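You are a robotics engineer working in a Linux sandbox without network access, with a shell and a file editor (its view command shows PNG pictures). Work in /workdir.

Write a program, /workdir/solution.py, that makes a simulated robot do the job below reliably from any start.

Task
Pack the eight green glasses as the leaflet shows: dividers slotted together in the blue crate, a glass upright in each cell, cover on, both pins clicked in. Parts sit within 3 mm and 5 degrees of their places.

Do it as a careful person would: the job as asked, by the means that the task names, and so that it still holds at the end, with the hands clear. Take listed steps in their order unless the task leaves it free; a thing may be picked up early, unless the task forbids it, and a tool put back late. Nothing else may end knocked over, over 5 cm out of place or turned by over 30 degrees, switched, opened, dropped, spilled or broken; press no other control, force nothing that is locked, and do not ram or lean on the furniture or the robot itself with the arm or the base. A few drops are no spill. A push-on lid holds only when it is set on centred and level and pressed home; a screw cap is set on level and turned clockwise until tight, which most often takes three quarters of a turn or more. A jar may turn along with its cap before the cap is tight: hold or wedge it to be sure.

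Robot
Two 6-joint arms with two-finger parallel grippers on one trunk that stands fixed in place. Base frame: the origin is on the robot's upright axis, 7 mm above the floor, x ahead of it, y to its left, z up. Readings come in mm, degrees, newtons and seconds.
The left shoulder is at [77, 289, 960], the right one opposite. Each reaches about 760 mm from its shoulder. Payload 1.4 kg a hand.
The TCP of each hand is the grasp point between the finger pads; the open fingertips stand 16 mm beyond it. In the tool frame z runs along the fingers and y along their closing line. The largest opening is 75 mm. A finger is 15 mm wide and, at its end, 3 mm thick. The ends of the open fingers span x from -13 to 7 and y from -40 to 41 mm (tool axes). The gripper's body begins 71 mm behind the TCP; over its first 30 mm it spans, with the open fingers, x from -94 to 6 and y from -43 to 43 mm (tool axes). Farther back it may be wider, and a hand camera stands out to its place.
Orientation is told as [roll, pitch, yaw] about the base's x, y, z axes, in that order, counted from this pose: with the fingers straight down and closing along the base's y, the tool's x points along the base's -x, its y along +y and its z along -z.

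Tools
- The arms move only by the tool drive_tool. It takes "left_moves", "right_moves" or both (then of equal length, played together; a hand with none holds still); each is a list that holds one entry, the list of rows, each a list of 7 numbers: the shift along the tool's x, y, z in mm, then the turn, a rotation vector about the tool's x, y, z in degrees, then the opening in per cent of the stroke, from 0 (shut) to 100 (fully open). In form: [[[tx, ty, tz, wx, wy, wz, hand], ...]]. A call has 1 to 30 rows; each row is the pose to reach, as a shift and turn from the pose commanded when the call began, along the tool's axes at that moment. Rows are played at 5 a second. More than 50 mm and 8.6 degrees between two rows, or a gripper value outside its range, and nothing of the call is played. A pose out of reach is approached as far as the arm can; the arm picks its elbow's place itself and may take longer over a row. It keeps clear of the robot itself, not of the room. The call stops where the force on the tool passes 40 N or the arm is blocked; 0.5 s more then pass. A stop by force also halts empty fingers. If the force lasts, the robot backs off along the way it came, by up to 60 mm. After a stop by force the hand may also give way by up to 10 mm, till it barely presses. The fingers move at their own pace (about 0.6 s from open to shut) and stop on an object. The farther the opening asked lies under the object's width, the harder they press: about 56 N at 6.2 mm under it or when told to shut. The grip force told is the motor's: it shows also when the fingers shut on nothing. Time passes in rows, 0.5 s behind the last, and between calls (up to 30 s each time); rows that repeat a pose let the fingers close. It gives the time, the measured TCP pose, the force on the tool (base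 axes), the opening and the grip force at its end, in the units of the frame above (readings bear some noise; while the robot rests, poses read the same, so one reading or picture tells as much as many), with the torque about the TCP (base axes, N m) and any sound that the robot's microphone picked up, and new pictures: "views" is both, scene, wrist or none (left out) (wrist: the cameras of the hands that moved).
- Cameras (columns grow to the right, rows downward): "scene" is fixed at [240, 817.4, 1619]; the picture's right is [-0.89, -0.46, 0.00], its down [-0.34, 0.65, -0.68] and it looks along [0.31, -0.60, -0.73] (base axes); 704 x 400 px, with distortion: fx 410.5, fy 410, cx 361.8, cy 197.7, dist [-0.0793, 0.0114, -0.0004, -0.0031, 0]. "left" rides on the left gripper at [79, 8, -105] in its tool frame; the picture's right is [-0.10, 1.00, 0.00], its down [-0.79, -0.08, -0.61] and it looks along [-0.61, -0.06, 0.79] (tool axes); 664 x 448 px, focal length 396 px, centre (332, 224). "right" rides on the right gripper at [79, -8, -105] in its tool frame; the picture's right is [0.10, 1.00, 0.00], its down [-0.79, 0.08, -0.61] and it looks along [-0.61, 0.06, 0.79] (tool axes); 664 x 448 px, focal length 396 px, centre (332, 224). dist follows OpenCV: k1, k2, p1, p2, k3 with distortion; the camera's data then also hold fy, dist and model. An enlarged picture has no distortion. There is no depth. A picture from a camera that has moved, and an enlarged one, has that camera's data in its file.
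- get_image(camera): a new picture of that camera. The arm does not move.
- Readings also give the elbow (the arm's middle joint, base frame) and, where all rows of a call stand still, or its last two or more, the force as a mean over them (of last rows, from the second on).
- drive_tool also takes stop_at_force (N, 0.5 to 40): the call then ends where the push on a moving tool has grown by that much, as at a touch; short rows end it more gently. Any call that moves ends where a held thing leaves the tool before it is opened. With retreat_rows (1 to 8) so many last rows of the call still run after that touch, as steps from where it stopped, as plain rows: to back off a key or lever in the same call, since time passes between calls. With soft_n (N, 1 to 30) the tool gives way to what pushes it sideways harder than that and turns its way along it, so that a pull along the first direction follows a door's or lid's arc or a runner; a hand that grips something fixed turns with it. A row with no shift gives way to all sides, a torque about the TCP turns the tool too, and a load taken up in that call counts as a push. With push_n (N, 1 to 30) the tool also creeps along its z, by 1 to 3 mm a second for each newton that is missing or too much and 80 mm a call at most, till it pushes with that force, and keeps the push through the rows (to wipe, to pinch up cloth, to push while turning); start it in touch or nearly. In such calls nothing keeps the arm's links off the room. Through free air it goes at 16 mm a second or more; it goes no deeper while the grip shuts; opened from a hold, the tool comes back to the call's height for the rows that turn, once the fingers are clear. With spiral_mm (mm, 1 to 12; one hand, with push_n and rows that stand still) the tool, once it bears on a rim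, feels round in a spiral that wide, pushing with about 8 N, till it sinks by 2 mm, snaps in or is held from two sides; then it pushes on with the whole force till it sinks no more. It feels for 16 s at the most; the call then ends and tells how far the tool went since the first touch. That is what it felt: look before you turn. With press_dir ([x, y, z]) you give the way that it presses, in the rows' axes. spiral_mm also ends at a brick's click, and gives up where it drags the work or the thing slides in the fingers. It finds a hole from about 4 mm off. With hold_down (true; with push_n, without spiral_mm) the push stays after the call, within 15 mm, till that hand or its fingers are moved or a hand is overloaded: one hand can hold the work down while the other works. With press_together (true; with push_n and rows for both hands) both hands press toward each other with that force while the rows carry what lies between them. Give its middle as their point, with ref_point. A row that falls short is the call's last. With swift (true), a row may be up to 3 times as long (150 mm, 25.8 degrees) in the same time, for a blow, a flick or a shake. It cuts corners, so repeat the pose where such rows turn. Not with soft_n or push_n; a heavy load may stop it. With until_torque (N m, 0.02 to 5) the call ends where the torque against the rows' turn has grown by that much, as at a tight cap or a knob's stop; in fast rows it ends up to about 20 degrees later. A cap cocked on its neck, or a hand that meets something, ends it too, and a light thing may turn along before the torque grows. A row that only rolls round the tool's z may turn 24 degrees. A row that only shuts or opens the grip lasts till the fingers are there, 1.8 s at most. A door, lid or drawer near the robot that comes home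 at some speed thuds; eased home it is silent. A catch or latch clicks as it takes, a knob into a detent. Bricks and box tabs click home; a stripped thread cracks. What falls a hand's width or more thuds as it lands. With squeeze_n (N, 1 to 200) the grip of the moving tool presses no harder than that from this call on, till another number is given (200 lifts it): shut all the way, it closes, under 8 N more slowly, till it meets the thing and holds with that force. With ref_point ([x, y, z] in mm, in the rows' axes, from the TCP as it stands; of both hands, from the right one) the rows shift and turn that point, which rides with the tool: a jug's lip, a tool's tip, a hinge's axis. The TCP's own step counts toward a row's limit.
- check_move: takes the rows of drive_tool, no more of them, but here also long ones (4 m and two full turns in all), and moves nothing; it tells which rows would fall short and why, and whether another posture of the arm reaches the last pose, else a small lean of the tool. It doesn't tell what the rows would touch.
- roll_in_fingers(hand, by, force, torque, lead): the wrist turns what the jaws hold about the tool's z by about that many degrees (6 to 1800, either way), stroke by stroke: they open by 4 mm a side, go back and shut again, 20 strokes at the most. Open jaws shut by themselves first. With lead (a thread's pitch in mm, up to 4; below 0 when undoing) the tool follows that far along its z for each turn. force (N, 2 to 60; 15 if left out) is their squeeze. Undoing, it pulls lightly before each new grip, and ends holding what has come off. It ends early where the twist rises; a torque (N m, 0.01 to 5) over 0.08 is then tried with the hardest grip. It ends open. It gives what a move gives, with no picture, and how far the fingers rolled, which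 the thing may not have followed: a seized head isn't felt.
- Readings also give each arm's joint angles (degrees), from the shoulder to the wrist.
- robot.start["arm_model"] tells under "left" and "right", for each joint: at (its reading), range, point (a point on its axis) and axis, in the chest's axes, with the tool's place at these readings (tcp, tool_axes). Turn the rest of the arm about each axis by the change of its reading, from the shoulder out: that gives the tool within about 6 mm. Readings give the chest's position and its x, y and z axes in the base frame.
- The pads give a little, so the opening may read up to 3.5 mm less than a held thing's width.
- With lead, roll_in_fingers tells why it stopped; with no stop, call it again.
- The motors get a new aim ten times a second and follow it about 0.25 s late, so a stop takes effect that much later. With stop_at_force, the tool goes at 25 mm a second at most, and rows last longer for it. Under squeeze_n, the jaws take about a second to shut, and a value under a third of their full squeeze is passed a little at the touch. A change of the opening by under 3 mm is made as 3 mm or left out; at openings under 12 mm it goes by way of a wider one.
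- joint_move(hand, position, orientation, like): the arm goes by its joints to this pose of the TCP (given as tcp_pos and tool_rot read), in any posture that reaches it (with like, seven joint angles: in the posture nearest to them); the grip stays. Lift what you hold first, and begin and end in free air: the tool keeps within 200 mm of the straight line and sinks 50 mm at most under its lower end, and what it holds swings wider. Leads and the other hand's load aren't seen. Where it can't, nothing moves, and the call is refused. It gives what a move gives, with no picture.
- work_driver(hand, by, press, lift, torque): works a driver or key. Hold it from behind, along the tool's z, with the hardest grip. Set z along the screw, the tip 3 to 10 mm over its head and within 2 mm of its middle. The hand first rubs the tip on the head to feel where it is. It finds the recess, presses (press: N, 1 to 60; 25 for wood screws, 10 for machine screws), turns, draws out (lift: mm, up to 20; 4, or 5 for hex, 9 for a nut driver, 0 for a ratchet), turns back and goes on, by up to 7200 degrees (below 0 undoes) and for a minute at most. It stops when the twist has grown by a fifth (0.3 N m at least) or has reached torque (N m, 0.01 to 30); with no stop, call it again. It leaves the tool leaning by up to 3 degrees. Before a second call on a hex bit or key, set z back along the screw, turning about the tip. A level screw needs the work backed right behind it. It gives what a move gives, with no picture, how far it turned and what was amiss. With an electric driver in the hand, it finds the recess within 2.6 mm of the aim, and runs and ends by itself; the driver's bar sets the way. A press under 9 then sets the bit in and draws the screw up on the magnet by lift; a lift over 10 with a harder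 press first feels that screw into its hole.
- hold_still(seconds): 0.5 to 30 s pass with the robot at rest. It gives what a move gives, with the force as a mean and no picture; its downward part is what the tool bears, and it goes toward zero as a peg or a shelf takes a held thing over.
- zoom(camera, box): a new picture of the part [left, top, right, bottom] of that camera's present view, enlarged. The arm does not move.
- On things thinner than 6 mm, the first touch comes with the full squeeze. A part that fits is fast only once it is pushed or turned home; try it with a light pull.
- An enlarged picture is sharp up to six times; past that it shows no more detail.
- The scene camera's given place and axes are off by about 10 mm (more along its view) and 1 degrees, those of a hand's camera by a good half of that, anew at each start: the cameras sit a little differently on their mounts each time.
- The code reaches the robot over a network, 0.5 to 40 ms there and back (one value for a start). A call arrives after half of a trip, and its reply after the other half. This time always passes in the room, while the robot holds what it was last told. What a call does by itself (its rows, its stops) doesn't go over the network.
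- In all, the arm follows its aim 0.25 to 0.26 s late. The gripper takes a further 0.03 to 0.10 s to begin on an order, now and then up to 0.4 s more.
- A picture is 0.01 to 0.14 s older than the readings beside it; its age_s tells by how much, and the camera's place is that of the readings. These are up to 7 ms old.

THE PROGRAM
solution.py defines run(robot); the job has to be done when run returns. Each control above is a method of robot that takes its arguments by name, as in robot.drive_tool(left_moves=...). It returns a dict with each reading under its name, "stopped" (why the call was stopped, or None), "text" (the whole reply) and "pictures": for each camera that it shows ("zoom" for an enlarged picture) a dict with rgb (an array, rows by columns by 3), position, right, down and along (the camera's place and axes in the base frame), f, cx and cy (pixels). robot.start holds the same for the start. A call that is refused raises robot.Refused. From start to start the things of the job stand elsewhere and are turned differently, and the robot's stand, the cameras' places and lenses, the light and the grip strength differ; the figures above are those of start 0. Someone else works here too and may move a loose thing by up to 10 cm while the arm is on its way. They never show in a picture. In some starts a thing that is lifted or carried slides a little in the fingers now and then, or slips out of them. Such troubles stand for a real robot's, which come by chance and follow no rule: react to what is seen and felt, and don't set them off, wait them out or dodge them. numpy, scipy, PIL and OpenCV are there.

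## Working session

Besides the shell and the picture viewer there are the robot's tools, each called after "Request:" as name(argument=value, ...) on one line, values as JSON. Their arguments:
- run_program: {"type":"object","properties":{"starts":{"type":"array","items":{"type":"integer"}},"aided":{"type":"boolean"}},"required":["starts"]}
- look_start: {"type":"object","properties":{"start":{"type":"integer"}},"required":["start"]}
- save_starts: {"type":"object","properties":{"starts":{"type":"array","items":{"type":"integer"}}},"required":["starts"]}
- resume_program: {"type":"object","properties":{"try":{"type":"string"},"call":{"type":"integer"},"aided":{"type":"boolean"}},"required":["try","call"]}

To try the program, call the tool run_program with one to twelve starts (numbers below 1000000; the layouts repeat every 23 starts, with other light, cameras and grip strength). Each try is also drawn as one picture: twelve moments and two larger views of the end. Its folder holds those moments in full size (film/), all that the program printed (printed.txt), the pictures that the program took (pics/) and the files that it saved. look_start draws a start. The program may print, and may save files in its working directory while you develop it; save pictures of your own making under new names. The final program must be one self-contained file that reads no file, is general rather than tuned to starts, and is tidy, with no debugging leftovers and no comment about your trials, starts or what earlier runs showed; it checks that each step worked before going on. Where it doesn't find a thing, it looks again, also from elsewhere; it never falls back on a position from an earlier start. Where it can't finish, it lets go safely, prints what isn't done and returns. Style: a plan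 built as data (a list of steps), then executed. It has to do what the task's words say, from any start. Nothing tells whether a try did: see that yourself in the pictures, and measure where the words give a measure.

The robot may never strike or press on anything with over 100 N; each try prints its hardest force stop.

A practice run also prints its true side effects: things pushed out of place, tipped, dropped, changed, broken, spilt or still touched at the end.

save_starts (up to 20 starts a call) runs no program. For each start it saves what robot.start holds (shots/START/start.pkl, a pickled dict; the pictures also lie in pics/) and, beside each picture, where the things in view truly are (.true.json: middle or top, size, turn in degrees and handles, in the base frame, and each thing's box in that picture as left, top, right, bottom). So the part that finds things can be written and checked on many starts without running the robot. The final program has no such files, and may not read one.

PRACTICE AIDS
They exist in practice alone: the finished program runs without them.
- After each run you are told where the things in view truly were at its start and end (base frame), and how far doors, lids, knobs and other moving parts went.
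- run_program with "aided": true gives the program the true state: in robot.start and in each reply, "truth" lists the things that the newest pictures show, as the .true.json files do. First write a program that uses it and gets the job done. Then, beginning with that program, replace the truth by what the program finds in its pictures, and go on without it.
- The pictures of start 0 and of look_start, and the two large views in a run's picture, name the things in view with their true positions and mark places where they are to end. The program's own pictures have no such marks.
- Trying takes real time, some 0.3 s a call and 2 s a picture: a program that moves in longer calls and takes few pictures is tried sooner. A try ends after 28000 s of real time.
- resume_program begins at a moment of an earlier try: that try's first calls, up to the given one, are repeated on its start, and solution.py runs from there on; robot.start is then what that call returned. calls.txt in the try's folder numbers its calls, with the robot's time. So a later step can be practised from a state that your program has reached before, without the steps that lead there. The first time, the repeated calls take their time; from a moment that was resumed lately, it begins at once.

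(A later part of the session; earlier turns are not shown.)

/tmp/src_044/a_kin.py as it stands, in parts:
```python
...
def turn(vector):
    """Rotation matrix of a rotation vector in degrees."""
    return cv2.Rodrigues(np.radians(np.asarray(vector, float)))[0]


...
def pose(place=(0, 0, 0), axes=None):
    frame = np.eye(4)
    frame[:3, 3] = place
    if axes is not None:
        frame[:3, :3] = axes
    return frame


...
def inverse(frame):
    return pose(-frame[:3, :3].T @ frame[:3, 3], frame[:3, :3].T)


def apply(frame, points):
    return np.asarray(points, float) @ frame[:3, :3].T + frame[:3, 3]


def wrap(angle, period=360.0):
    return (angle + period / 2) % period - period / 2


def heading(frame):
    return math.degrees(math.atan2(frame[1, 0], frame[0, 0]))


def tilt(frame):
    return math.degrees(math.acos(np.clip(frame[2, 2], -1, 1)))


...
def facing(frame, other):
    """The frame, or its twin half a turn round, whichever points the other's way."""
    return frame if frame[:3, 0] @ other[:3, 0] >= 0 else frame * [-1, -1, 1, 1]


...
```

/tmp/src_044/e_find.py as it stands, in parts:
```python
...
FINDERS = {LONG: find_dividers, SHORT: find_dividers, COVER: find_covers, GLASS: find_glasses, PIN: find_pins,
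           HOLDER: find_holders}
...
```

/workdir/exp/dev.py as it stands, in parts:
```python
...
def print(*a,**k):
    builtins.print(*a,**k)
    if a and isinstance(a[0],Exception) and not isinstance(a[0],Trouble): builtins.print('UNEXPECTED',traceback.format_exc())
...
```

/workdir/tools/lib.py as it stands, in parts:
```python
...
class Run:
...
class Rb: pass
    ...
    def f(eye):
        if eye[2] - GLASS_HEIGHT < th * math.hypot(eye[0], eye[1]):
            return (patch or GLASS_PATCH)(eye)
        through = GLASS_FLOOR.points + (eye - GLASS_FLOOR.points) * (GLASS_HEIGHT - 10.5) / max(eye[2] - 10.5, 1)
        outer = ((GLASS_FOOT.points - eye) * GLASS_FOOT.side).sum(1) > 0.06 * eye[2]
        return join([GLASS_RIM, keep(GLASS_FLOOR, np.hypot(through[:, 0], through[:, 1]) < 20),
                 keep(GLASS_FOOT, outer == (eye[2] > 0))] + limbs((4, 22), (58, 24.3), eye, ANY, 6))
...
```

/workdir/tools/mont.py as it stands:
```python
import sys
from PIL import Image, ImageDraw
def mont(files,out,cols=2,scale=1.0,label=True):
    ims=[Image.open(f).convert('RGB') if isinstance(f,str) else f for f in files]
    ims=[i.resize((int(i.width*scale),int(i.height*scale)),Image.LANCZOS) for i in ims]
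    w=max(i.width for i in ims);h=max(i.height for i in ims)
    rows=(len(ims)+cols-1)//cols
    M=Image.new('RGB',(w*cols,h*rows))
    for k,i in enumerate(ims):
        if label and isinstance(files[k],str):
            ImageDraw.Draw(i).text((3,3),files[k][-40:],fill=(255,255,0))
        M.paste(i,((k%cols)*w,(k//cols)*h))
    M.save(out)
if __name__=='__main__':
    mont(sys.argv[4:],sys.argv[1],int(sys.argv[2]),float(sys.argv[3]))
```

```bash
cd /workdir && cat tools/lib.py tools/v.py tools/off.py tools/s.py tools/ed.py tools/t_hold.py; ls runs | tail -40 | tr '\n' ' '; df -h /workdir | tail -1
```

```text
import sys,pickle,json,glob,os,time
os.environ.setdefault('OMP_NUM_THREADS','1'); os.environ.setdefault('OPENBLAS_NUM_THREADS','1')
sys.path.insert(0,'/workdir/tools')
for _f in sorted(glob.glob('/workdir/src/*.py')): exec(compile(open(_f).read(),_f,'exec'))
from PIL import Image
from mont import mont
np.set_printoptions(precision=2,suppress=True,linewidth=200)
def load(run):
    log=pickle.load(open(run+'/log.pkl','rb')); out=[]; last={}
    F={c:sorted(glob.glob(f'{run}/pics/*_{c}.png'),key=lambda f:int(os.path.basename(f).split('_')[0])) for c in ('left','right','scene','zoom')}
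    for i,(name,kw,r) in enumerate(log):
        if 'left_tcp_pos' in r or 'right_tcp_pos' in r: last={**last,**r}
        for c,p in (r.get('pictures') or {}).items():
            f=F[c].pop(0) if F[c] else ''
            out.append(dict(i=i,cam=c,of=kw.get('camera',c),file=f,p=p,state=last,truth=r.get('truth')))
    return log,out
def rgb(d): return np.array(Image.open(d['file']).convert('RGB'))
def camT(p):
    U,_,V=np.linalg.svd(np.array([p['right'],p['down'],p['along']]).T); return pose(p['position'],U@V)
def draw(pic,items,z=1,box=None,clear=False,text=None):
    im=np.clip(as_float(pic),0,255).astype(np.uint8)
    if clear: im=np.where(pic.clear[...,None]>0,im,im//2+np.uint8([60,0,60]))
    l,t,r,b=box or (0,0,664,448)
    v=cv2.resize(im[t:b,l:r],None,fx=z,fy=z,interpolation=cv2.INTER_CUBIC)
    for k,(shape,T) in enumerate(items):
        e=shape(apply(inverse(T),pic.eye[:3,3])); X=apply(T,e.points)
        for u in pic.project(X):
            x,y=((u-[l,t]+.5)*z-.5).round().astype(int)
            if 0<=x<v.shape[1] and 0<=y<v.shape[0]: v[y:y+2,x:x+2]=(255,0,255) if e.cue[0]!=RED else (0,255,255)
    if text: cv2.putText(v,text,(4,14),0,.5,(255,255,0),1)
    return Image.fromarray(v)
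def drawfit(pic,shape,T,size=(664,448),reach=2.5,text=None,pad=12):
    e=shape(apply(inverse(T),pic.eye[:3,3]));X=apply(T,e.points);vis=pic.sees(X);U=pic.project(X)[vis]
    if not len(U): U=pic.project(X)
    lo=np.maximum(U.min(0)-pad,0);hi=np.minimum(U.max(0)+pad,[664,448]);z=min(np.array(size)/np.maximum(hi-lo,10))
    v=cv2.warpAffine(np.clip(as_float(pic),0,255).astype(np.uint8),np.array([[z,0,-lo[0]*z],[0,z,-lo[1]*z]]),size,flags=cv2.INTER_CUBIC)
    s=seek_edges(pic,shape,T,reach);good=set()
    if s: er,_=misfit(pic,T,*s[:3]);good={tuple(x) for x in s[0][abs(er)<.4*reach]}
    for u,x in zip(U,e.points[vis]):
        a,b=((u-lo)*z).round().astype(int);v[max(b-1,0):b+1,max(a-1,0):a+1]=(0,255,0) if tuple(x) in good else (255,0,255)
    if text: cv2.putText(v,text,(4,14),0,.45,(255,255,0),1)
    return Image.fromarray(v)
class Run:
    def __init__(s,run):
        s.run=run if '/' in run else sorted(glob.glob(f'runs/*_start{run}'))[-1]; s.D=pickle.load(open(s.run+'/dev.pkl','rb')); s.P=s.D['pics']
        F={c:sorted(glob.glob(f'{s.run}/pics/*_{c}.png'),key=lambda f:int(os.path.basename(f).split('_')[0])) for c in ('left','right','zoom')}
        for c in F:
            mine=[d for d in s.P if d['cam']==c]
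            fs=F[c][len(F[c])-len(mine):] if len(F[c])>=len(mine) else F[c][(c!='zoom'):]
            for d,f in zip(mine,fs): d['file']=f
    def pic(s,k):
        d=s.P[k]; p=Picture(dict(rgb=rgb(d),f=d['f'],cx=d['c'][0]+.5,cy=d['c'][1]+.5),d['eye'],d['gains']); p.clear=cv2.imdecode(d['clear'],0); p.d=d; p.k=k; return p
    def marks(s,n): return [(s.pic(k),T) for m,k,T in s.D['marks'] if m==n]
def plane(p,T,o,a,b,ra,rb,z,step=5):
    A,Bv=np.meshgrid(np.arange(*ra,1/z),np.arange(rb[1],rb[0],-1/z)); X=np.array(o)+A[...,None]*np.array(a)+Bv[...,None]*np.array(b)
    v=np.clip(sample(as_float(p),p.project(apply(T,X)),cv2.INTER_CUBIC),0,255).astype(np.uint8)
    for x in range(-(-int(ra[0])//step)*step,int(ra[1]),step):
        i=int(round((x-ra[0])*z))
        if x%(2*step)==0: cv2.putText(v,str(x),(i-10,10),0,.35,(0,255,255),1)
        for y in range(-(-int(rb[0])//step)*step,int(rb[1]),step):
            j=int(round((rb[1]-y)*z)); v[j:j+2,i:i+2]=(255,0,255)
            if y%(2*step)==0: cv2.putText(v,str(y),(0,j+4),0,.35,(0,255,255),1)
    return Image.fromarray(v)
def mapview(B,pics,extra=()):
    G=FINE; acc=np.zeros(G.xy.shape[:2]+(3,)); w=np.zeros(G.xy.shape[:2])
    for p in pics:
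        for c in range(3): f,s=G.flatten(p,as_float(p)[...,c],B.table); acc[...,c]+=f
        w+=s
    im=np.ascontiguousarray(np.clip(acc/np.maximum(w,1e-3)[...,None],0,255).astype(np.uint8))
    cs,_=cv2.findContours(cv2.resize((B.bare>0).astype(np.uint8),im.shape[1::-1]),cv2.RETR_LIST,cv2.CHAIN_APPROX_NONE); cv2.drawContours(im,cs,-1,(0,255,0),1)
    for col,bl in (((255,0,255),B.clutter),((255,255,0),B.blocks()),((255,0,0),extra)):
        for f,h,*_ in bl:
            P=(apply(f,corners(-h,h))[:,:2]-G.corner)/G.cell; cv2.polylines(im,[cv2.convexHull(P[:,::-1].round().astype(np.int32))],True,col,1)
    return Image.fromarray(im[::-1,::-1][40:,100:-130])
class Rb: pass
def state(R,n):
    r=Rb(); r.start=pickle.load(open('/workdir/shots/0/start.pkl','rb')); J=Packer(r); n=max(k for k in R.D['states'] if k<=n); S=pickle.loads(R.D['states'][n]); B=J.bench
    vars(B).update(S['bench']); B.clutter=[Block(*b) for b in B.clutter]; B.bare=R.D['bare']; B.things=[]
    for name,v in S['things']: t=Thing([k for k in (CRATE,*FINDERS) if k.name==name][0],v['frame']); vars(t).update(v); B.things.append(t)
    for h,(v,k) in S['arms'].items(): vars(J.arms[h]).update(v); J.arms[h].held=None if k is None else B.things[k]
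    return J
def track(R,name):
    last=None
    for k,d in enumerate(R.P):
        now=[(t['centre'],t['yaw'],t['tilt']) for t in d['truth'] or [] if name in t['name']]
        if now and (last is None or any(min(np.linalg.norm(np.subtract(a[0],b[0])) for b in last)>2.5 for a in now)): print('p%d c%d'%(k,d['n']),now); last=now
def gshape(th,patch=None):
    def f(eye):
        if eye[2] - GLASS_HEIGHT < th * math.hypot(eye[0], eye[1]):
            return (patch or GLASS_PATCH)(eye)
        through = GLASS_FLOOR.points + (eye - GLASS_FLOOR.points) * (GLASS_HEIGHT - 10.5) / max(eye[2] - 10.5, 1)
        outer = ((GLASS_FOOT.points - eye) * GLASS_FOOT.side).sum(1) > 0.06 * eye[2]
        return join([GLASS_RIM, keep(GLASS_FLOOR, np.hypot(through[:, 0], through[:, 1]) < 20),
                 keep(GLASS_FOOT, outer == (eye[2] > 0))] + limbs((4, 22), (58, 24.3), eye, ANY, 6))
    return f
FR=(1.5,0.6,1.5,1.8,2,1.8)
"""v.py [-s scale] [-c cols] run:k[:l,t,r,b] ... : pictures with their logged fits"""
from lib import *
a=sys.argv[1:]; sc=1.; cols=3; raw=False
while a[0][0]=='-':
    if a[0]=='-s': sc=float(a[1]); a=a[2:]
    elif a[0]=='-c': cols=int(a[1]); a=a[2:]
    elif a[0]=='-r': raw=True; a=a[1:]
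ims=[]; runs={}
for x in a:
    r,ks,*bx=x.split(':'); R=runs.get(r) or runs.setdefault(r,Run(r))
    for k in map(int,ks.split(',')):
        p=R.pic(k); bb=tuple(map(int,bx[0].split(','))) if bx else None
        items=[] if raw else [((lambda eye,e=Edges(**e):keep(e,p.sees(apply(f,e.points))) if False else e),f) for kk,who,e,f,g in R.D.get('fits',[]) if kk==k and len(e['cue'])]
        ims.append(draw(p,items,z=664/(bb[2]-bb[0]) if bb else 1,box=bb,text=f'{r}:{k}'))
mont(ims,'view/a.png',min(cols,len(ims)),sc)
"""off.py RUN a b: one line per offer: last true-est before it"""
import sys,re
last='';sh=''
for l in open(f'/workdir/runs/{sys.argv[1]}/out.txt'):
    m=re.match(r'\[(\d+) \d+s (p\d+)\] (.*)',l)
    if not m or not int(sys.argv[2])<=int(m[1])<=int(sys.argv[3]): continue
    t=re.sub(' +',' ',m[3])
    if 'fit see_held' in t: sh=t[13:]
    if t.startswith('see_held'): last=t[21:]
    if t.startswith('offer'): print(m[1],m[2],t[9:],'|',last,'|',sh)
    if t.startswith(('REGRIP','TAKE')): print(m[1],t)
"""s.py NNN : short summary of a batch"""
import sys,glob,re
for d in sorted(glob.glob(f'/workdir/runs/{sys.argv[1]}*'),key=lambda d:int(re.findall(r'start(\d+)',d)[0])):
    out=['']; L=open(d+'/out.txt').read().split('\n'); pos=''; seen={}
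    def note(t):
        t=re.sub(r'None |, approached as far as the arm can: row.*?: ',' ',t).strip(); key=re.sub(r'[\d.]+','',t)[:40]; seen[key]=seen.get(key,0)+1
        if seen[key]<=2: out.append(f'<{pos} {t[:80]}>')
    for l in L:
        m=re.match(r'\[(\d+) (\d+)s p(-?\d+)\] (.*)',l)
        if not m:
            if l and not l.startswith((' ','Traceback','<run_path>.Trouble')): note(l)
            elif l.startswith('<run'): out.append('FAIL:'+l[19:70])
            continue
        pos=f'c{m[1]}p{m[3]}'; t=m[4]
        if t.startswith('TAKE'): w=t.split(); out.append(w[1][0].upper()+w[2][:2]+re.findall(r'lean (\d+)',t)[0])
        elif t.startswith('offer'): out[-1]+='.'
        elif t.startswith('press') and not t.startswith(('press -> 5','press -> 6')): out[-1]+='!'
        elif t.startswith('CLICK_IN'): out.append('push')
        elif t.startswith('LOCATE'): out[-1]+='@'
        elif t.startswith('REGRIP'): out[-1]+='G'
        elif t.startswith('SET_DOWN'): out[-1]+='>'
        elif t.startswith('CRATE_MOVE'):
            c=''.join(re.findall(r"', (\d)",t))
            if c[:5]!='13182': out.append(c)
        elif t.startswith('TEXT'):
            if 'snap' in t: out[-1]+='*'
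            else: note(t[16:])
        elif t.startswith(('REFUSED','NOTE')): note(t)
        elif t.startswith('cpu'): out.append(f'[{m[2]}s p{m[3]} {t}]')
    print(d.split('_')[-1][5:]+':',' '.join(out),{k:n for k,n in seen.items() if n>2} or '')
def sub(f,a,b):
    f='/workdir/src/'+f.removesuffix('.py')+'.py' if '/' not in f else f
    s=open(f).read(); assert s.count(a)==1,(f,a,s.count(a)); open(f,'w').write(s.replace(a,b))
def between(f,a,z,b):
    f='/workdir/src/'+f.removesuffix('.py')+'.py' if '/' not in f else f
    s=open(f).read(); assert s.count(a)==1,(f,a,s.count(a)); i=s.index(a); j=s.index(z,i+1) if z else len(s); open(f,'w').write(s[:i]+b+s[j:])
from lib import *
import re
def rel(d,C0,near):
    c=[t for t in d['truth'] if 'blue glass' in t['name']][0]; C=facing(pose((*c['centre'][:2],c['foot_top_z'][0]),turn((0,0,c['yaw']))),C0)
    return min((apply(inverse(C),t['centre']) for t in d['truth'] if 'dessert' in t['name']),key=lambda v:np.linalg.norm(v-near))
def policy(pics,deep,use,good,deepuse,free=(1.5,0.6,1.5,1.8,2,1.8),shape=None):
    grasp=hold=pics[0].d['hold']
    for p,dp in zip(pics,deep):
        tool=p.d['tool']
        f=refit(p,placed(shape or GLASS.shape,grasp),tool,2.5,free,SLIDES,0.2)
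        if f.share>(deepuse if dp else use) and f.count>11:
            hold=inverse(tool)@f.frame@grasp
            if f.share>good: grasp=hold
    return hold
POL=eval(sys.argv[1]); A=[]
for run in sorted(sum((glob.glob(f'/workdir/runs/{a}*') for a in sys.argv[2:]),[])):
    R=Run(run)
    if 'states' not in R.D: continue
    for l in open(run+'/out.txt'):
        m=re.search(r'TAKE (\w+) (\w+).*lean (\d+).*grip (\d+)',l)
        if m: kind=m[2]; grip=int(m[4]); ks=[]
        m=re.search(r'p(\d+)\] +fit see_held',l)
        if m: ks.append(int(m[1]))
        m=re.search(r'p(\d+)\] offer -> True.* (\S+)$',l)
        if m and kind=='glass':
            ko=int(m[1]); C=[f[3] for f in R.D['fits'] if f[1]=='see_crate' and f[0]<=ko][-1]; pics=[R.pic(k) for k in ks]
            deep=[i>1 and (inverse(C)@p.d['tool']@p.d['hold'])[2,3]<30 for i,p in enumerate(pics)]; row=[-55+5*grip]
            for pol in POL:
                L=inverse(C)@R.P[ko]['tool']@policy(pics,deep,*pol); mid=apply(L,GLASS.middle); row+=list(L[:3,:3].T@(rel(R.P[ko],C,mid)-mid))
            A.append(row)
A=np.array(A)
for i,pol in enumerate(POL):
    print(pol[:4])
    for lo,hi in ((-60,8),(8,18),(18,28),(28,90)):
        m=(A[:,0]>=lo)&(A[:,0]<hi); E=A[m,1+3*i:4+3*i]; print('  ',lo,m.sum(),E.mean(0),E.std(0))
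026_start17 026_start18 026_start19 027_start11 027_start13 027_start18 027_start26 027_start29 027_start37 027_start39 027_start46 030_start37 031_start29 032_start26 033_start11 034_start29 035_start26 036_start37 037_start29 038_start26 039_start26 039_start29 039_start46 039_start47 039_start48 039_start50 039_start51 039_start53 040_start47 041_start26 042_start50 043_start53 044_start11 044_start26 044_start29 044_start56 044_start58 044_start59 044_start61 044_start62 /dev/vda        252G  9.8G   72G  13% /
```

```bash
cd /workdir && python3 tools/off.py 044_start26 0 900 | head -50; python3 tools/v.py -c 2 26:47,48,49,52
```

```text
83 TAKE left long divider [383.7 391. 762. ] tilt 0 lean 5 cost 0.6 grip 37
104 p41 False (0, 0, 0) 28.2 |  true-est [-2.8 0.9 -3.8] yaw -0.1 tilt 3/0.2 |  0.75 38 [ 1.7 -0. 1. -0.2 -1.1 0.3]
114 p43 False (0, 0, 0) 12.3 |  true-est [-0.3 0.2 -1.1] yaw -0.1 tilt 3/0.2 |  0.82 42 [-0. 0. 0.1 0.1 0.2 -0. ]
121 p45 False (-2.5, 0, 0) 22.2 |  true-est [ 0.9 -0.1 -0.9] yaw 0.1 tilt 3/0.1 |  0.80 41 [-0. 0. 0.1 0. 0.1 0. ]
132 p48 False (2.5, 0, 0) 24.5 |  true-est [2.1 0.4 0.3] yaw -0.9 tilt 5/0.5 |  0.88 45 [ 0. -0. 0.2 -0. 0.3 0. ]
140 p50 False (0, 2, 0) 23.4 |  true-est [ 6.8 1.1 -0.1] yaw 0.1 tilt 5/0.5 |  0.90 46 [ 0. -0. 0.2 0. 0.3 0. ]
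155 p53 False (0, -2, 0) 23.1 |  true-est [8.7 0. 0.8] yaw 0.2 tilt 5/0.4 |  0.90 45 [ 0. -0. 0.2 -0. 0.3 0. ]
156 REGRIP
187 p60 False (0, 0, 0) 39.1 |  true-est [9.5 0.6 0.1] yaw 0.1 tilt 0/0.1 |  0.83 43 [-0.2 -0.1 0. -0.3 0.2 0.2]
194 p62 False (0, 0, 0) 38.2 |  true-est [ 9.1 1. -0. ] yaw 0.0 tilt 0/0.1 |  0.79 41 [-0.4 -0.1 -0.1 -0.3 0.3 0.2]
207 p65 False (-2.5, 0, 0) 38.9 |  true-est [10.7 0.6 -0.3] yaw -0.1 tilt 0/0.2 |  0.83 43 [-0.5 -0.2 -0.2 -0.3 0.5 0.2]
218 p68 False (2.5, 0, 0) 37.4 |  true-est [11.3 0.4 -0.2] yaw 0.1 tilt 1/0.1 |  0.81 42 [-0.5 -0.1 -0.3 -0.3 0.6 0.2]
225 p70 False (-5, 0, 0) 38.0 |  true-est [10.9 -0.3 0.5] yaw 0.1 tilt 1/0.2 |  0.83 43 [-0.7 -0.1 -0.4 -0.3 0.8 0.2]
235 p73 False (5, 0, 0) 37.2 |  true-est [ 7.4 0.2 -0.3] yaw 0.1 tilt 1/0.1 |  0.81 42 [-0.8 -0.1 -0.4 -0.3 0.8 0.1]
236 REGRIP
292 p83 False (0, 0, 0) 38.1 |  true-est [ 16.2 0.2 -12.2] yaw -0.2 tilt 4/1.7 |  0.61 31 [ 0.2 0.8 0.5 0.3 -0.3 0. ]
301 p85 False (0, 0, 0.8) 37.2 |  true-est [ 17.1 1.2 -10.7] yaw 0.3 tilt 5/0.4 |  0.57 29 [-0. 0.6 0.4 -0. -0.2 -0. ]
311 p89 False (0, 0, -0.8) 37.4 |  true-est [17.4 1.3 -9.6] yaw 0.1 tilt 6/0.0 |  0.55 28 [-0. 0.7 0.4 0.1 -0. -0.2]
325 p92 False (-2, -2, 0) 36.7 |  true-est [17.5 0.5 -9. ] yaw 0.0 tilt 6/0.0 |  0.58 29 [-0.1 0.7 0.3 0. -0. -0.2]
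334 p94 False (2, 2, 0) 26.7 |  true-est [17.1 0.6 -9.6] yaw 0.2 tilt 6/0.1 |  0.58 29 [ 0. 0.7 0.3 0. -0. -0.2]
342 p96 False (-8, 0, 0) 27.6 |  true-est [17.8 0.5 -5.8] yaw 0.1 tilt 9/0.4 |  0.56 28 [-0. 0.7 0.3 -0.2 0.1 -0.4]
343 REGRIP
369 p102 False (0, 0, 0) 19.3 |  true-est [ 3.1 -0.5 7.4] yaw -0.1 tilt 1/0.1 |  0.84 42 [ 0.1 -0.1 -0.3 -0.2 -0. 0. ]
377 p104 False (2, -2, 0) 19.1 |  true-est [ 6.7 -0.5 9.9] yaw -0.9 tilt 5/0.5 |  0.88 45 [ 0.2 0. -0.2 0. 0.3 0. ]
386 p106 False (-2, 2, 0) 7.4 |  true-est [ 8. -0.4 9. ] yaw -0.8 tilt 4/0.4 |  0.88 46 [ 0.2 -0. -0.1 0. 0.3 0.1]
400 p109 False (0, -4.5, 0) 8.8 |  true-est [10.8 -1.3 10.8] yaw -0.9 tilt 8/0.2 |  0.83 43 [-4.6 -0.2 -0.7 -0.5 1.8 -0.4]
412 p112 False (0, 4.5, 0) 8.1 |  true-est [14.1 -2.2 12.4] yaw -1.1 tilt 10/0.1 |  0.75 39 [-7.5 -0.5 -0.2 -1.1 1. -0.5]
422 p114 False (8, 0, 0) 7.7 |  true-est [13.1 -2.3 13.1] yaw -0.9 tilt 11/0.2 |  0.75 39 [-7.5 -0.5 -0.2 -1.1 0.9 -0.5]
437 TAKE left long divider [367.8 393.7 765.6] tilt 0 lean 5 cost 0.6 grip 37
461 p124 False (0, 0, 0) 12.2 |  true-est [ 0.7 -0.5 3.7] yaw -0.0 tilt 3/0.0 |  0.69 35 [ 0.1 -0.4 -0.2 -0.8 0.3 -0.1]
472 p126 False (0, 0, 0) 13.3 |  true-est [ 1.2 -1.1 3.2] yaw -0.0 tilt 3/0.2 |  0.69 35 [ 0.3 -0.4 -0.2 -0.8 0.1 -0.2]
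480 p128 False (-2.5, 0, 0) 20.9 |  true-est [ 0.5 -0.4 3.4] yaw 0.2 tilt 3/0.6 |  0.76 39 [ 0. -0.4 -0.3 -0.7 0.4 -0.1]
492 p131 False (2.5, 0, 0) 21.0 |  true-est [ 0.2 -0.3 4.4] yaw -1.0 tilt 6/0.3 |  0.73 37 [-0.2 -0.6 -0.5 -1.2 0.7 -0.3]
508 p135 False (0, 2, 0) 20.0 |  true-est [ 1. -0.6 5.4] yaw -0.1 tilt 6/0.3 |  0.69 35 [ 0.2 -0.6 -0.3 -1.1 0.6 -0.4]
515 p137 False (0, -2, 0) 19.8 |  true-est [ 0.8 -0.2 5. ] yaw -0.9 tilt 6/0.1 |  0.71 36 [-0.1 -0.6 -0.5 -1.2 0.7 -0.4]
516 REGRIP
543 p143 True (0, 0, 0) -0.3 |  true-est [-0.5 0.8 -0.2] yaw -0.1 tilt 0/0.2 |  0.78 40 [-0. -0.2 0.1 -0.5 -0.1 0.1]
552 TAKE left short divider [374.7 475.6 763.1] tilt 1 lean 5 cost 0.9 grip 7
571 p151 True (0, 0, 0) -0.7 |  true-est [ 0. -0.2 -0.9] yaw 0.3 tilt 0/0.2 |  1.00 34 [ 0. -0. -0. -0. -0. 0.]
578 TAKE left short divider [454.8 444.5 762. ] tilt 7 lean 8 cost 1.1 grip 7
600 p159 True (0, 0, 0) -0.4 |  true-est [-1. 0.5 -0.8] yaw 0.0 tilt 0/0.1 |  1.00 28 [-0. -0. -0.1 -0. 0.1 0.1]
607 TAKE left short divider [303.8 425.4 762. ] tilt 1 lean 15 cost 2.2 grip 3
640 p169 True (0, 0, 0) 3.1 |  true-est [-0.6 1.1 1.3] yaw -0.2 tilt 0/0.2 |  1.00 33 [ 0. 0. -0. 0.1 -0.1 -0. ]
650 TAKE right glass [ 389.5 -217.3 774. ] tilt 0 lean 5 cost 1.0 grip 12
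683 p182 True (0, 0, 0) 0.7 | 2 true-est [-0.5 0.9 -1.2] yaw -8.9 tilt 1/0.1 |  0.84 46 [ 0. 0. -0. 0.1 -0. -0. ]
690 TAKE right glass [ 356.5 -304.9 774.4] tilt 0 lean 0 cost 1.0 grip 11
721 p193 True (0, 0, 0) 0.6 | 4 true-est [-0.1 0.6 -0.3] yaw -28.9 tilt 1/0.4 |  0.73 44 [-0.1 0. 0. 0.1 0.1 -0. ]
728 TAKE right glass [ 482. -372.2 775.5] tilt 0 lean 15 cost 0.9 grip 14
753 p203 True (0, 0, 0) 1.0 | 2 true-est [-0.5 0.5 -0.1] yaw 16.2 tilt 0/0.1 |  0.63 33 [ 0. 0. 0. -0. 0.1 0. ]
760 TAKE right glass [ 469.5 -211.6 774.1] tilt 0 lean 10 cost 0.9 grip 13
```

View /workdir/view/a.png

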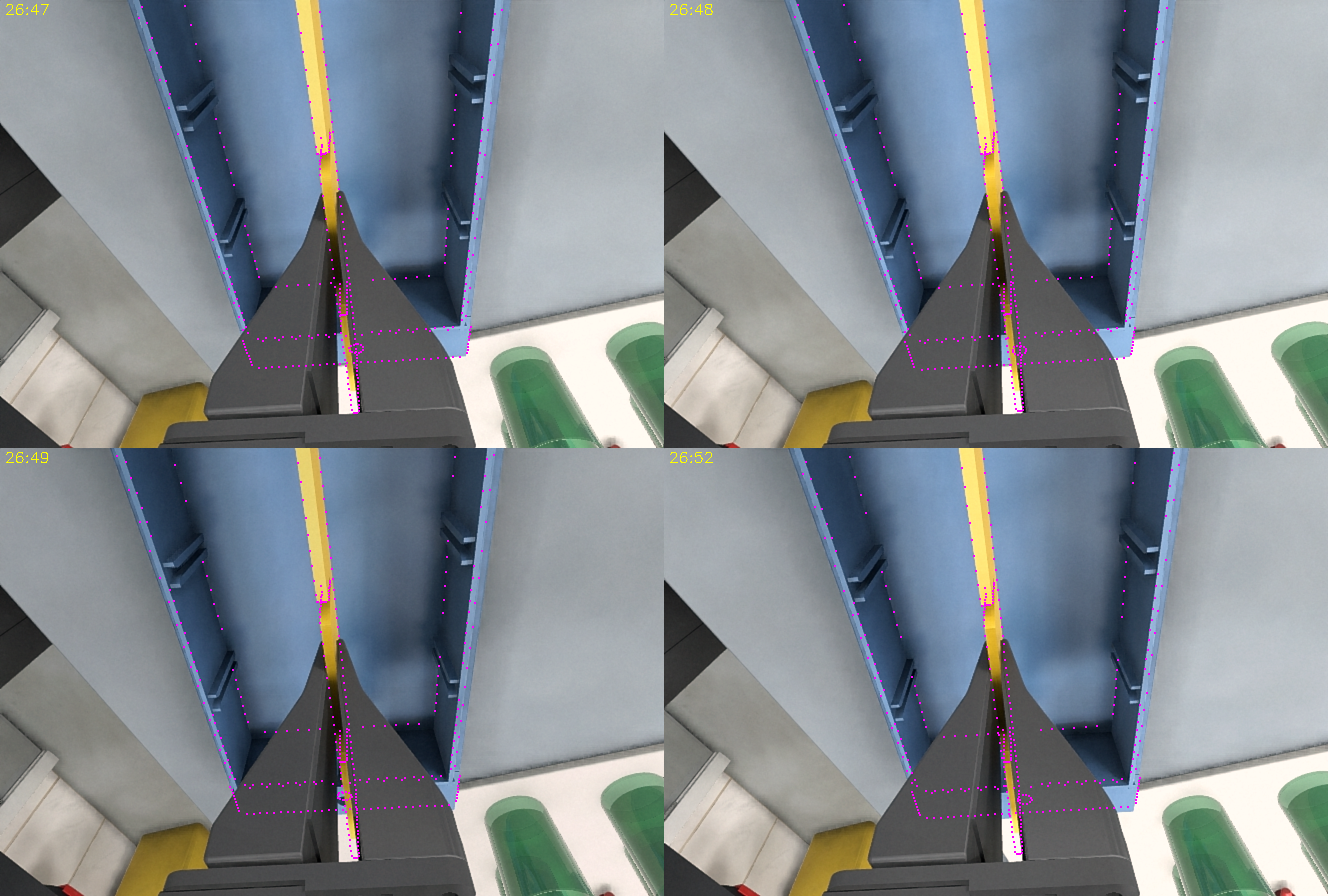

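```bash
cd /workdir && for r in 044_start29 044_start61; do echo == $r; python3 tools/off.py $r 0 2000 | grep -v "TAKE.*glass" | awk '!(/True/ && /true-est/ && prevtrue) {print} {prevtrue = /True/}' | cut -c1-130 | head -60; done
```

```text
== 044_start29
85 TAKE left crate [494.1 59.1 756.3] tilt 0 lean 0 cost 25.4 grip 2
108 TAKE left long divider [566.8 355.1 762.4] tilt 0 lean 10 cost 0.9 grip 23
135 p49 True (0, 0, 0) 0.5 |  true-est [0.7 0. 0.3] yaw -0.1 tilt 0/0.1 |  0.82 40 [-0.5 -0.2 -0.1 -0.4 0.3 -0. ]
144 TAKE left short divider [499.7 408.4 762.6] tilt 0 lean 5 cost 1.0 grip 7
166 p58 True (0, 0, 0) -0.1 |  true-est [-0.3 0.3 -0.3] yaw -0.1 tilt 0/0.1 |  1.00 34 [ 0. 0. -0.1 0. -0. -0. ]
173 TAKE left short divider [580.3 439.2 762.5] tilt 0 lean 10 cost 1.3 grip 8
195 p67 False (0, 0, 0) 21.1 |  true-est [-0.7 0.2 -3.3] yaw -0.2 tilt 4/0.3 |  0.89 31 [-0. 0. -0.1 0.1 0.2 -0.1]
202 p69 False (0, 0, 0) 21.9 |  true-est [-0.3 0.7 -2.8] yaw -0.2 tilt 4/0.4 |  0.94 33 [ 0.1 0. 0.1 0. -0.5 -0. ]
209 p71 False (-2.5, 0, 0) 40.4 |  true-est [ 0.1 1. -2.8] yaw -0.1 tilt 4/0.3 |  0.89 31 [-0. 0. -0.1 0. 0.1 -0. ]
221 p74 False (2.5, 0, 0) 21.1 |  true-est [ 0.6 0.7 -3.1] yaw -0.1 tilt 4/0.3 |  0.89 31 [-0. -0. -0.1 -0. 0.1 0. ]
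230 p76 False (0, 2, 0) 21.8 |  true-est [ 0.2 1.4 -3.2] yaw 0.1 tilt 4/0.1 |  0.89 31 [-0. 0. -0.1 0. 0.2 -0.1]
258 p80 False (0, -2, 0) 46.9 |  true-est [ 0. 0.7 -4. ] yaw -0.2 tilt 5/0.9 |  0.89 31 [-0. 0. -0.1 0. 0.2 0. ]
259 REGRIP
289 p86 True (0, 0, 0) 0.4 |  true-est [-0.8 0.3 -0.3] yaw -0.0 tilt 0/0.1 |  1.00 35 [ 0. 0. -0. 0. 0. -0.]
296 TAKE left short divider [648.1 386.3 762.2] tilt 0 lean 25 cost 1.8 grip 26
319 p94 True (0, 0, 0) 1.1 |  true-est [-0.6 1. -0.6] yaw -0.1 tilt 0/0.2 |  0.97 35 [ 0. -0. -0.1 0. 0.1 0.1]
735 p201 False (0, 0, 0) 56.9 | 6 true-est [-0.3 -0.9 -1.8] yaw -33.4 tilt 3/1.5 |  0.63 78 [ 0. -0.3 0. -0. -0.3 0.5]
745 p203 False (0, 0, 0) 36.6 | 6 true-est [-0.7 -0.2 0.2] yaw -33.2 tilt 3/1.2 |  0.54 68 [-0. -0.3 -0.1 0.3 -0.1 0.1]
747 p203 False (-2.5, 0, 0) 57.9 | 6 true-est [-0.7 -0.2 0.2] yaw -33.2 tilt 3/1.2 |  0.54 68 [-0. -0.3 -0.1 0.3 -0.1 0.1]
763 p206 False (2.5, 0, 0) 41.5 | 3 true-est [-0.4 -0.4 0. ] yaw -30.3 tilt 4/1.4 |  0.57 71 [-0. -0.2 -0.1 0.8 -0.5 -0.8]
765 p206 False (0, 2, 0) 56.8 | 3 true-est [-0.4 -0.4 0. ] yaw -30.3 tilt 4/1.4 |  0.57 71 [-0. -0.2 -0.1 0.8 -0.5 -0.8]
801 p212 True (0, -2, 0) 1.3 | 3 true-est [-0.9 0.4 0.6] yaw -30.1 tilt 4/1.3 |  0.19 23 [-0.2 0. -0.2 0.3 0.3 -0.5]
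911 TAKE left cover [553.9 259. 774.3] tilt 0 lean 10 cost 0.7 grip 8
948 p246 False (0, 0, 0) 11.6 | 8 true-est [-0.4 0.4 -0.6] yaw -0.1 tilt 0/0.5 |  0.85 97 [-0. -0. 0. -0. -0. -0.]
965 p249 False (0, 0, 0) 11.4 | 8 true-est [-0.6 0.6 -0.8] yaw -0.2 tilt 0/0.5 |  0.87 98 [-0. -0. 0. 0. 0. -0.1]
979 p252 False (-2.5, 0, 0) 11.2 | 8 true-est [-1. 0.3 -0.3] yaw -0.1 tilt 0/0.2 |  0.88 99 [-0. 0. 0. -0. 0. -0.]
1002 p257 False (2.5, 0, 0) 11.5 | 8 true-est [-0.8 -0.2 -0.4] yaw -0.2 tilt 1/0.5 |  0.87 98 [ 0. 0. -0. -0. -0. -0.]
1012 p259 False (0, 2, 0) 11.8 | 8 true-est [-0.9 -0.5 -0.5] yaw 0.1 tilt 1/0.5 |  0.87 98 [-0. 0. -0. -0. -0. -0.]
1022 p261 True (0, -2, 0) 0.7 | 8 true-est [ 0.1 -0.1 -0.8] yaw -0.0 tilt 1/0.6 |  0.87 98 [-0. -0. -0. 0. 0. -0.]
1033 TAKE right pin [ 348.1 -285.4 748.2] tilt 88 lean 2 cost 0.5 grip 10
1054 TAKE left pin [492.3 -73.8 742.5] tilt 88 lean 32 cost 3.9 grip 15
1086 p276 False (0, 0, 0) 10.7 | 8 true-est [-1.7 0.2 0.7] yaw 8.0 tilt 1/0.4 |  0.78 21 [ 0.1 0. -0.2 -0.4 -0.6 -0.5]
1103 p279 False (0, 0, 0) 11.0 | 8 true-est [-2.5 -0.4 1.8] yaw 7.9 tilt 1/0.4 |  0.74 20 [ 0.3 -0.1 -0.2 -0.3 -0.5 -0.7]
1124 p283 False (-2.5, 0, 0) 10.9 | 8 true-est [-1.3 0.3 1.2] yaw 7.7 tilt 1/0.3 |  0.78 21 [ 0.1 -0.1 -0.1 -0.1 -0.1 -0.3]
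1142 p286 False (2.5, 0, 0) 11.0 | 8 true-est [-1.6 -0.1 1.9] yaw 7.9 tilt 0/0.3 |  0.96 26 [ 0.2 0. -0.2 -0.3 -0.5 -0.4]
1155 p288 True (0, 2, 0) 0.7 | 8 true-est [-1.8 0.5 1.4] yaw 7.8 tilt 1/0.2 |  0.74 20 [ 0. -0. -0.1 -0.2 -0.2 -0.3]
1186 TAKE right pin [ 282.5 -336.9 749.1] tilt 87 lean 10 cost 5.4 grip 37
1222 TAKE right pin [ 549.6 -120.1 741.2] tilt 88 lean 32 cost 3.9 grip 15
1245 p307 True (0, 0, 0) -3.4 | 8 true-est [ 0.2 -1. 3.1] yaw -40.9 tilt 0/1.2 |  0.89 24 [-0.3 0.1 0.3 -0.2 1.2 -0.1]
== 044_start61
84 TAKE right crate [ 534.7 -241.3 774.1] tilt 0 lean 10 cost 79.3 grip 3
106 TAKE right crate [ 441.5 -162.6 774.4] tilt 0 lean 0 cost 77.1 grip 9
129 TAKE left long divider [612.1 149.4 780.5] tilt 0 lean 35 cost 3.2 grip 13
155 p56 True (0, 0, 0) -2.5 |  true-est [0.6 0.6 2.2] yaw -0.0 tilt 1/0.1 |  0.81 43 [-0.5 -0.2 0. -0.2 0.3 0.2]
166 TAKE right crate [ 437.4 -162.9 774.3] tilt 0 lean 0 cost 57.6 grip 2
190 TAKE left short divider [548.4 206.5 780.5] tilt 1 lean 35 cost 2.3 grip 28
213 p71 True (0, 0, 0) 0.2 |  true-est [-0.5 -1. -0.4] yaw 0.0 tilt 1/0.1 |  0.91 39 [-0.2 -0. -0.2 -0. 0. 0. ]
220 TAKE left short divider [630.1 228.9 781.3] tilt 0 lean 35 cost 2.2 grip 28
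241 p79 True (0, 0, 0) 2.9 |  true-est [-0.3 -0.9 -2.7] yaw 0.0 tilt 3/0.2 |  0.88 38 [ 0.1 -0. -0.1 -0. 0.1 0. ]
250 TAKE right crate [ 486.2 -177.6 774.4] tilt 0 lean 0 cost 24.0 grip 2
273 TAKE left short divider [695.1 172.1 780.8] tilt 0 lean 35 cost 2.5 grip 28
293 p93 False (0, 0, 0) 26.4 |  true-est [-0.4 -0. -4.4] yaw 0.0 tilt 5/1.1 |  0.88 35 [ 0.1 0. -0.2 0.1 -1. -0.1]
311 p97 False (-2.5, 0, 0) 40.8 |  true-est [ 0.1 0.4 -3.4] yaw 0.0 tilt 6/0.1 |  0.85 35 [ 0. -0. -0.1 0. 0.1 0.1]
326 p99 False (2.5, 0, 0) 49.8 |  true-est [-0.1 -1.8 -6.9] yaw -0.2 tilt 5/0.2 |  0.97 31 [-0.5 0.1 -4.3 -0.1 0.1 0.1]
345 p102 False (0, 2, 0) 28.9 |  true-est [ 0.4 -2.1 -8.4] yaw -0.6 tilt 5/0.3 |  1.00 32 [-0.1 0. -0.1 0.2 0.2 0.1]
357 p103 False (0, -2, 0) 32.0 |  true-est [ -5. -2.3 -11.8] yaw -0.9 tilt 7/2.3 |  0.88 23 [-6.5 -0. 0.4 -0.8 -0.2 -0.5]
358 REGRIP
386 p110 False (0, 0, 0) 19.1 |  true-est [ 0.3 -1.9 -0.8] yaw -0.0 tilt 2/1.6 |  0.77 37 [ 1. 0.1 0.1 0.1 -1.2 -0.1]
395 p112 True (0, 0, 0) 2.1 |  true-est [ 0.9 -0.3 -2.3] yaw -0.0 tilt 2/0.5 |  0.85 39 [-0.8 -0. -0.3 -0. 0.1 -0.1]
713 TAKE left cover [593.6 56.4 794.2] tilt 0 lean 40 cost 2.6 grip 14
752 p214 False (0, 0, 0) 5.7 | 6 true-est [ 4. -0.2 1.5] yaw 1.1 tilt 0/0.2 |  0.65 88 [-0.6 -0.1 1.5 0.1 -0.4 -0.1]
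769 p218 False (0, 0, 0) 7.0 | 6 true-est [ 3. -0.9 1.4] yaw 0.2 tilt 0/1.3 |  0.62 84 [-0. -0. 0.2 0.4 -0.1 -1.2]
782 p220 False (-2.5, 0, 0) 3.3 | 6 true-est [3.9 0.7 2.1] yaw -0.2 tilt 0/0.1 |  0.70 97 [-1.1 0.4 2.2 0.1 0.1 -0.9]
803 p224 True (2.5, 0, 0) -2.0 | 6 true-est [4.6 1.1 2.2] yaw 0.1 tilt 1/0.3 |  0.66 91 [-1.1 0.4 2.2 0.2 -0.2 -0.5]
814 TAKE right pin [ 557. -599.9 765.7] tilt 88 lean 43 cost 4.6 grip 18
838 p234 False (0, 0, 0) 9.0 | 7 true-est [-2.4 0.1 3.9] yaw 10.2 tilt 7/0.9 |  0.92 35 [ 0.2 0. -0.3 0.2 0.1 0.2]
848 p236 False (0, 0, 0) 8.4 | 7 true-est [-1.7 -0.1 4.2] yaw 10.1 tilt 7/0.3 |  0.84 32 [ 0.3 0. -0.2 0. -0.1 0.1]
861 p239 False (-2.5, 0, 0) 6.9 | 7 true-est [-2. 0.3 5.6] yaw 10.0 tilt 8/0.1 |  0.97 33 [-0.1 -0. 0.1 -0.1 -0. -0. ]
872 p241 False (2.5, 0, 0) 7.0 | 7 true-est [-2. 0.3 6.2] yaw 10.0 tilt 8/0.1 |  1.00 35 [-0.2 0. 0.3 0. 0. 0.1]
881 p243 False (0, 2, 0) 7.4 | 7 true-est [-1.8 1.1 6. ] yaw 10.1 tilt 8/0.2 |  0.91 31 [ 0.3 0. -0.4 0. -0. 0. ]
892 p245 False (0, -2, 0) 7.1 | 7 true-est [-2.4 -0.7 6.4] yaw 10.2 tilt 9/0.1 |  0.94 32 [-0. -0. 0.1 -0. -0. -0. ]
906 p248 False (0, 0, 0) 7.0 | 7 true-est [-1.9 0.2 6.3] yaw 10.1 tilt 9/0.1 |  0.92 33 [ 0.1 0. -0.1 0.1 -0. 0.1]
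916 p250 False (0, 0, 0) 7.1 | 7 true-est [-2. 0.1 6.1] yaw 10.1 tilt 9/0.2 |  0.91 32 [ 0.1 0. -0.1 0.1 0.1 0.1]
925 p252 False (-2.5, 0, 0) 6.2 | 7 true-est [-1.5 0.2 6.3] yaw 10.1 tilt 9/0.3 |  0.91 32 [-0.1 -0. 0.2 -0.1 -0. -0.1]
942 p255 False (2.5, 0, 0) 6.5 | 7 true-est [-2.4 -0.3 7. ] yaw 9.9 tilt 9/0.2 |  0.94 33 [-0.2 -0. 0.2 -0.1 0. -0.1]
951 p257 True (-5, 0, 0) -3.1 | 7 true-est [-1.8 1.1 6.7] yaw 10.4 tilt 10/0.2 |  0.88 30 [ 0.3 -0. -0.3 -0. -0. -0. ]
974 TAKE right pin [ 304.8 -482.6 759.4] tilt 88 lean 2 cost 5.6 grip 37
996 TAKE left pin [502.4 96.9 765.5] tilt 88 lean 32 cost 4.2 grip 15
1018 p274 True (0, 0, 0) -1.0 | 7 true-est [-0. 1. 1.2] yaw -27.0 tilt 1/0.3 |  0.96 25 [ 0. -0. -0. -0. 0.1 -0.1]
```

```bash
cd /workdir && cat > tools/rel.py <<'E'
"""rel.py RUN name k0 k1: true pose of the held thing in the true crate's frame per picture"""
from lib import *
R=Run(sys.argv[1]); name=sys.argv[2]
for k in range(int(sys.argv[3]),int(sys.argv[4])+1):
    d=R.P[k]; c=[t for t in d['truth'] if 'blue glass' in t['name']]; T=[t for t in d['truth'] if name in t['name']]
    if not c or not T: print(k,'-'); continue
    C0=[f[3] for f in R.D['fits'] if f[1]=='see_crate' and f[0]<=k][-1]
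    C=facing(pose((*c[0]['centre'][:2],c[0]['foot_top_z'][0]),turn((0,0,c[0]['yaw']))),C0)
    kind=[q for q in FINDERS if q.name==d['held']]; F=inverse(C0)@d['tool']@d['hold']; m=apply(F,kind[0].middle) if kind else np.zeros(3)
    t=min(T,key=lambda t:np.linalg.norm(apply(inverse(C),t['centre'])-m))
    print(k,d['n'],'true',apply(inverse(C),t['centre']),'yaw %.1f'%wrap(t['yaw']-c[0]['yaw'],90),'tilt',t['tilt'],'est',m,'%.1f %.1f'%(wrap(heading(F),90),tilt(F)),'crate',c[0]['centre'],c[0]['yaw'],c[0]['tilt'])
E
python3 tools/rel.py runs/044_start29 cover 242 262; python3 tools/rel.py runs/044_start61 pin 230 258
```

```text
242 925 true [-267.29  147.     98.  ] yaw 0.0 tilt 0 est [-266.62  147.99   99.68] 0.3 0.3 crate [360.0, 18.0, 757.0] 81.0 0
243 927 true [ -3.43   2.49 132.  ] yaw 1.0 tilt 1 est [ -3.2    2.94 132.65] 0.8 0.9 crate [360.0, 18.0, 757.0] 81.0 0
244 933 true [-1.3   1.82 88.  ] yaw 0.0 tilt 1 est [-0.67  1.89 88.86] 0.3 0.7 crate [360.0, 18.0, 757.0] 81.0 0
245 939 true [-1.14  0.83 82.  ] yaw 0.0 tilt 1 est [-0.07  0.3  82.92] 0.2 0.5 crate [360.0, 18.0, 757.0] 81.0 0
246 946 true [-1.14  0.83 82.  ] yaw 0.0 tilt 0 est [-0.8   0.39 82.62] 0.1 0.5 crate [360.0, 18.0, 757.0] 81.0 0
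247 951 true [-1.3   1.82 88.  ] yaw 0.0 tilt 1 est [-0.74  1.77 88.98] 0.2 0.8 crate [360.0, 18.0, 757.0] 81.0 0
248 956 true [-1.14  0.83 83.  ] yaw 0.0 tilt 1 est [-0.9   0.36 83.42] 0.1 0.7 crate [360.0, 18.0, 757.0] 81.0 0
249 963 true [-1.14  0.83 81.  ] yaw 0.0 tilt 0 est [-0.52  0.2  81.81] 0.2 0.5 crate [360.0, 18.0, 757.0] 81.0 0
250 968 true [-3.28  1.51 88.  ] yaw 0.0 tilt 1 est [-2.62  1.42 88.35] 0.3 0.6 crate [360.0, 18.0, 757.0] 81.0 0
251 974 true [-3.28  1.51 80.  ] yaw 0.0 tilt 1 est [-3.04  0.86 80.95] 0.1 0.5 crate [360.0, 18.0, 757.0] 81.0 0
252 977 true [-4.11  0.36 83.  ] yaw 0.0 tilt 0 est [-3.12  0.03 83.31] 0.1 0.2 crate [360.0, 18.0, 757.0] 81.0 0
253 982 true [ -3.43   2.49 124.  ] yaw 0.0 tilt 0 est [ -3.06   2.5  123.76] 0.3 0.5 crate [360.0, 18.0, 757.0] 81.0 0
254 987 true [ 1.82  1.3  89.  ] yaw 0.0 tilt 1 est [ 2.09  1.31 89.19] 0.1 0.5 crate [360.0, 18.0, 757.0] 81.0 0
255 991 true [ 0.99  0.16 83.  ] yaw 0.0 tilt 1 est [ 1.2  -0.02 83.14] 0.1 0.5 crate [360.0, 18.0, 757.0] 81.0 0
256 995 true [ 0.99  0.16 83.  ] yaw 0.0 tilt 1 est [ 1.47  0.39 83.45] 0.1 0.6 crate [360.0, 18.0, 757.0] 81.0 0
257 1000 true [ 0.99  0.16 83.  ] yaw 0.0 tilt 1 est [ 1.79  0.37 83.34] 0.2 0.5 crate [360.0, 18.0, 757.0] 81.0 0
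258 1005 true [-0.63  3.95 89.  ] yaw 0.0 tilt 1 est [-0.02  4.74 89.56] 0.3 0.9 crate [360.0, 18.0, 757.0] 81.0 0
259 1010 true [-1.3   1.82 83.  ] yaw 0.0 tilt 1 est [-0.37  2.33 83.51] -0.1 0.5 crate [360.0, 18.0, 757.0] 81.0 0
260 1015 true [-1.14  0.83 87.  ] yaw 0.0 tilt 1 est [-1.27  0.72 87.72] 0.3 0.6 crate [360.0, 18.0, 757.0] 81.0 0
261 1020 true [-0.67 -2.13 82.  ] yaw 0.0 tilt 1 est [-0.73 -2.06 82.78] 0.0 0.6 crate [360.0, 18.0, 757.0] 81.0 0
262 1027 true [-0.83 -1.14 68.  ] yaw 0.0 tilt 0 est [0. 0. 0.] 10.1 45.1 crate [360.0, 18.0, 757.0] 81.0 0
230 824 true [-413.99 -231.12   79.  ] yaw -3.0 tilt 87 est [-421.08 -228.14   78.24] 16.6 87.6 crate [420.0, -145.0, 772.0] -102.0 0
231 826 true [-75.3   80.09 154.  ] yaw 10.0 tilt 6 est [-72.8   79.52 148.65] -0.2 0.7 crate [420.0, -145.0, 772.0] -102.0 0
232 830 true [-154.15   -1.07   73.  ] yaw 10.0 tilt 6 est [-152.46   -0.86   68.22] -0.1 0.2 crate [420.0, -145.0, 772.0] -102.0 0
233 832 true [-154.56    0.88   70.  ] yaw 10.0 tilt 7 est [-152.39    0.97   65.58] -0.1 0.4 crate [420.0, -145.0, 772.0] -102.0 0
234 834 true [-154.56    0.88   70.  ] yaw 10.0 tilt 7 est [-152.47    0.56   65.42] -0.2 0.8 crate [420.0, -145.0, 772.0] -102.0 0
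235 841 true [-153.58    1.09   72.  ] yaw 10.0 tilt 6 est [-152.13    1.08   67.9 ] 0.1 0.5 crate [420.0, -145.0, 772.0] -102.0 0
236 844 true [-154.35   -0.09   70.  ] yaw 10.0 tilt 7 est [-152.62    0.12   65.24] -0.1 0.2 crate [420.0, -145.0, 772.0] -102.0 0
237 851 true [-151.42    0.53   73.  ] yaw 10.0 tilt 7 est [-150.13    0.03   68.35] -0.2 0.2 crate [420.0, -145.0, 772.0] -102.0 0
238 854 true [-152.19   -0.66   71.  ] yaw 10.0 tilt 8 est [-150.44   -1.08   65.13] -0.1 0.3 crate [420.0, -145.0, 772.0] -102.0 0
239 857 true [-152.4     0.32   72.  ] yaw 10.0 tilt 8 est [-150.41    0.41   66.25] -0.0 0.2 crate [420.0, -145.0, 772.0] -102.0 0
240 864 true [-150.65    1.72  112.  ] yaw 10.0 tilt 8 est [-149.62    1.89  106.27] 0.1 0.8 crate [420.0, -145.0, 772.0] -102.0 0
241 868 true [-157.5     0.26   73.  ] yaw 10.0 tilt 8 est [-155.39    0.15   67.07] -0.2 0.1 crate [420.0, -145.0, 772.0] -102.0 0
242 875 true [-154.92   -2.26   75.  ] yaw 10.0 tilt 8 est [-153.28   -2.25   68.62] -0.2 0.2 crate [420.0, -145.0, 772.0] -102.0 0
243 877 true [-154.15   -1.07   73.  ] yaw 10.0 tilt 8 est [-151.99   -1.5    66.5 ] -0.2 0.2 crate [420.0, -145.0, 772.0] -102.0 0
244 884 true [-154.77    1.86   75.  ] yaw 10.0 tilt 8 est [-152.03    1.54   68.75] 0.0 0.3 crate [420.0, -145.0, 772.0] -102.0 0
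245 888 true [-154.77    1.86   72.  ] yaw 10.0 tilt 9 est [-152.54    2.36   65.81] -0.2 0.1 crate [420.0, -145.0, 772.0] -102.0 0
246 895 true [-154.77    1.86  111.  ] yaw 10.0 tilt 9 est [-152.91    1.21  105.5 ] -0.4 1.1 crate [420.0, -145.0, 772.0] -102.0 0
247 899 true [-153.58    1.09   74.  ] yaw 10.0 tilt 9 est [-151.58    0.73   67.61] 0.2 0.3 crate [420.0, -145.0, 772.0] -102.0 0
248 902 true [-154.35   -0.09   72.  ] yaw 10.0 tilt 9 est [-152.31   -0.11   65.59] -0.1 0.0 crate [420.0, -145.0, 772.0] -102.0 0
249 909 true [-154.35   -0.09   75.  ] yaw 10.0 tilt 9 est [-152.52    0.03   68.47] -0.1 0.4 crate [420.0, -145.0, 772.0] -102.0 0
250 912 true [-154.35   -0.09   72.  ] yaw 10.0 tilt 9 est [-151.73    0.21   65.74] -0.1 0.2 crate [420.0, -145.0, 772.0] -102.0 0
251 919 true [-151.98   -1.63   75.  ] yaw 10.0 tilt 9 est [-149.66   -1.18   68.91] -0.1 0.4 crate [420.0, -145.0, 772.0] -102.0 0
252 921 true [-151.42    0.53   72.  ] yaw 10.0 tilt 9 est [-149.04    0.17   65.94] 0.0 0.3 crate [420.0, -145.0, 772.0] -102.0 0
253 928 true [-152.61    1.3   112.  ] yaw 10.0 tilt 9 est [-150.4     1.19  105.36] -0.0 0.9 crate [420.0, -145.0, 772.0] -102.0 0
254 932 true [-156.73    1.45   76.  ] yaw 10.0 tilt 9 est [-153.96    1.21   68.83] 0.0 0.4 crate [420.0, -145.0, 772.0] -102.0 0
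255 938 true [-157.5     0.26   72.  ] yaw 10.0 tilt 9 est [-155.6     0.12   65.2 ] 0.0 0.3 crate [420.0, -145.0, 772.0] -102.0 0
256 945 true [-149.46    0.95   74.  ] yaw 10.0 tilt 10 est [-147.61    0.98   67.17] -0.2 0.3 crate [420.0, -145.0, 772.0] -102.0 0
257 947 true [-149.46    0.95   73.  ] yaw 10.0 tilt 10 est [-146.67    0.29   66.53] -0.2 0.2 crate [420.0, -145.0, 772.0] -102.0 0
258 956 true [-151.21   -0.45   52.  ] yaw 9.0 tilt 3 est [0. 0. 0.] -8.8 13.8 crate [420.0, -145.0, 772.0] -102.0 0
```

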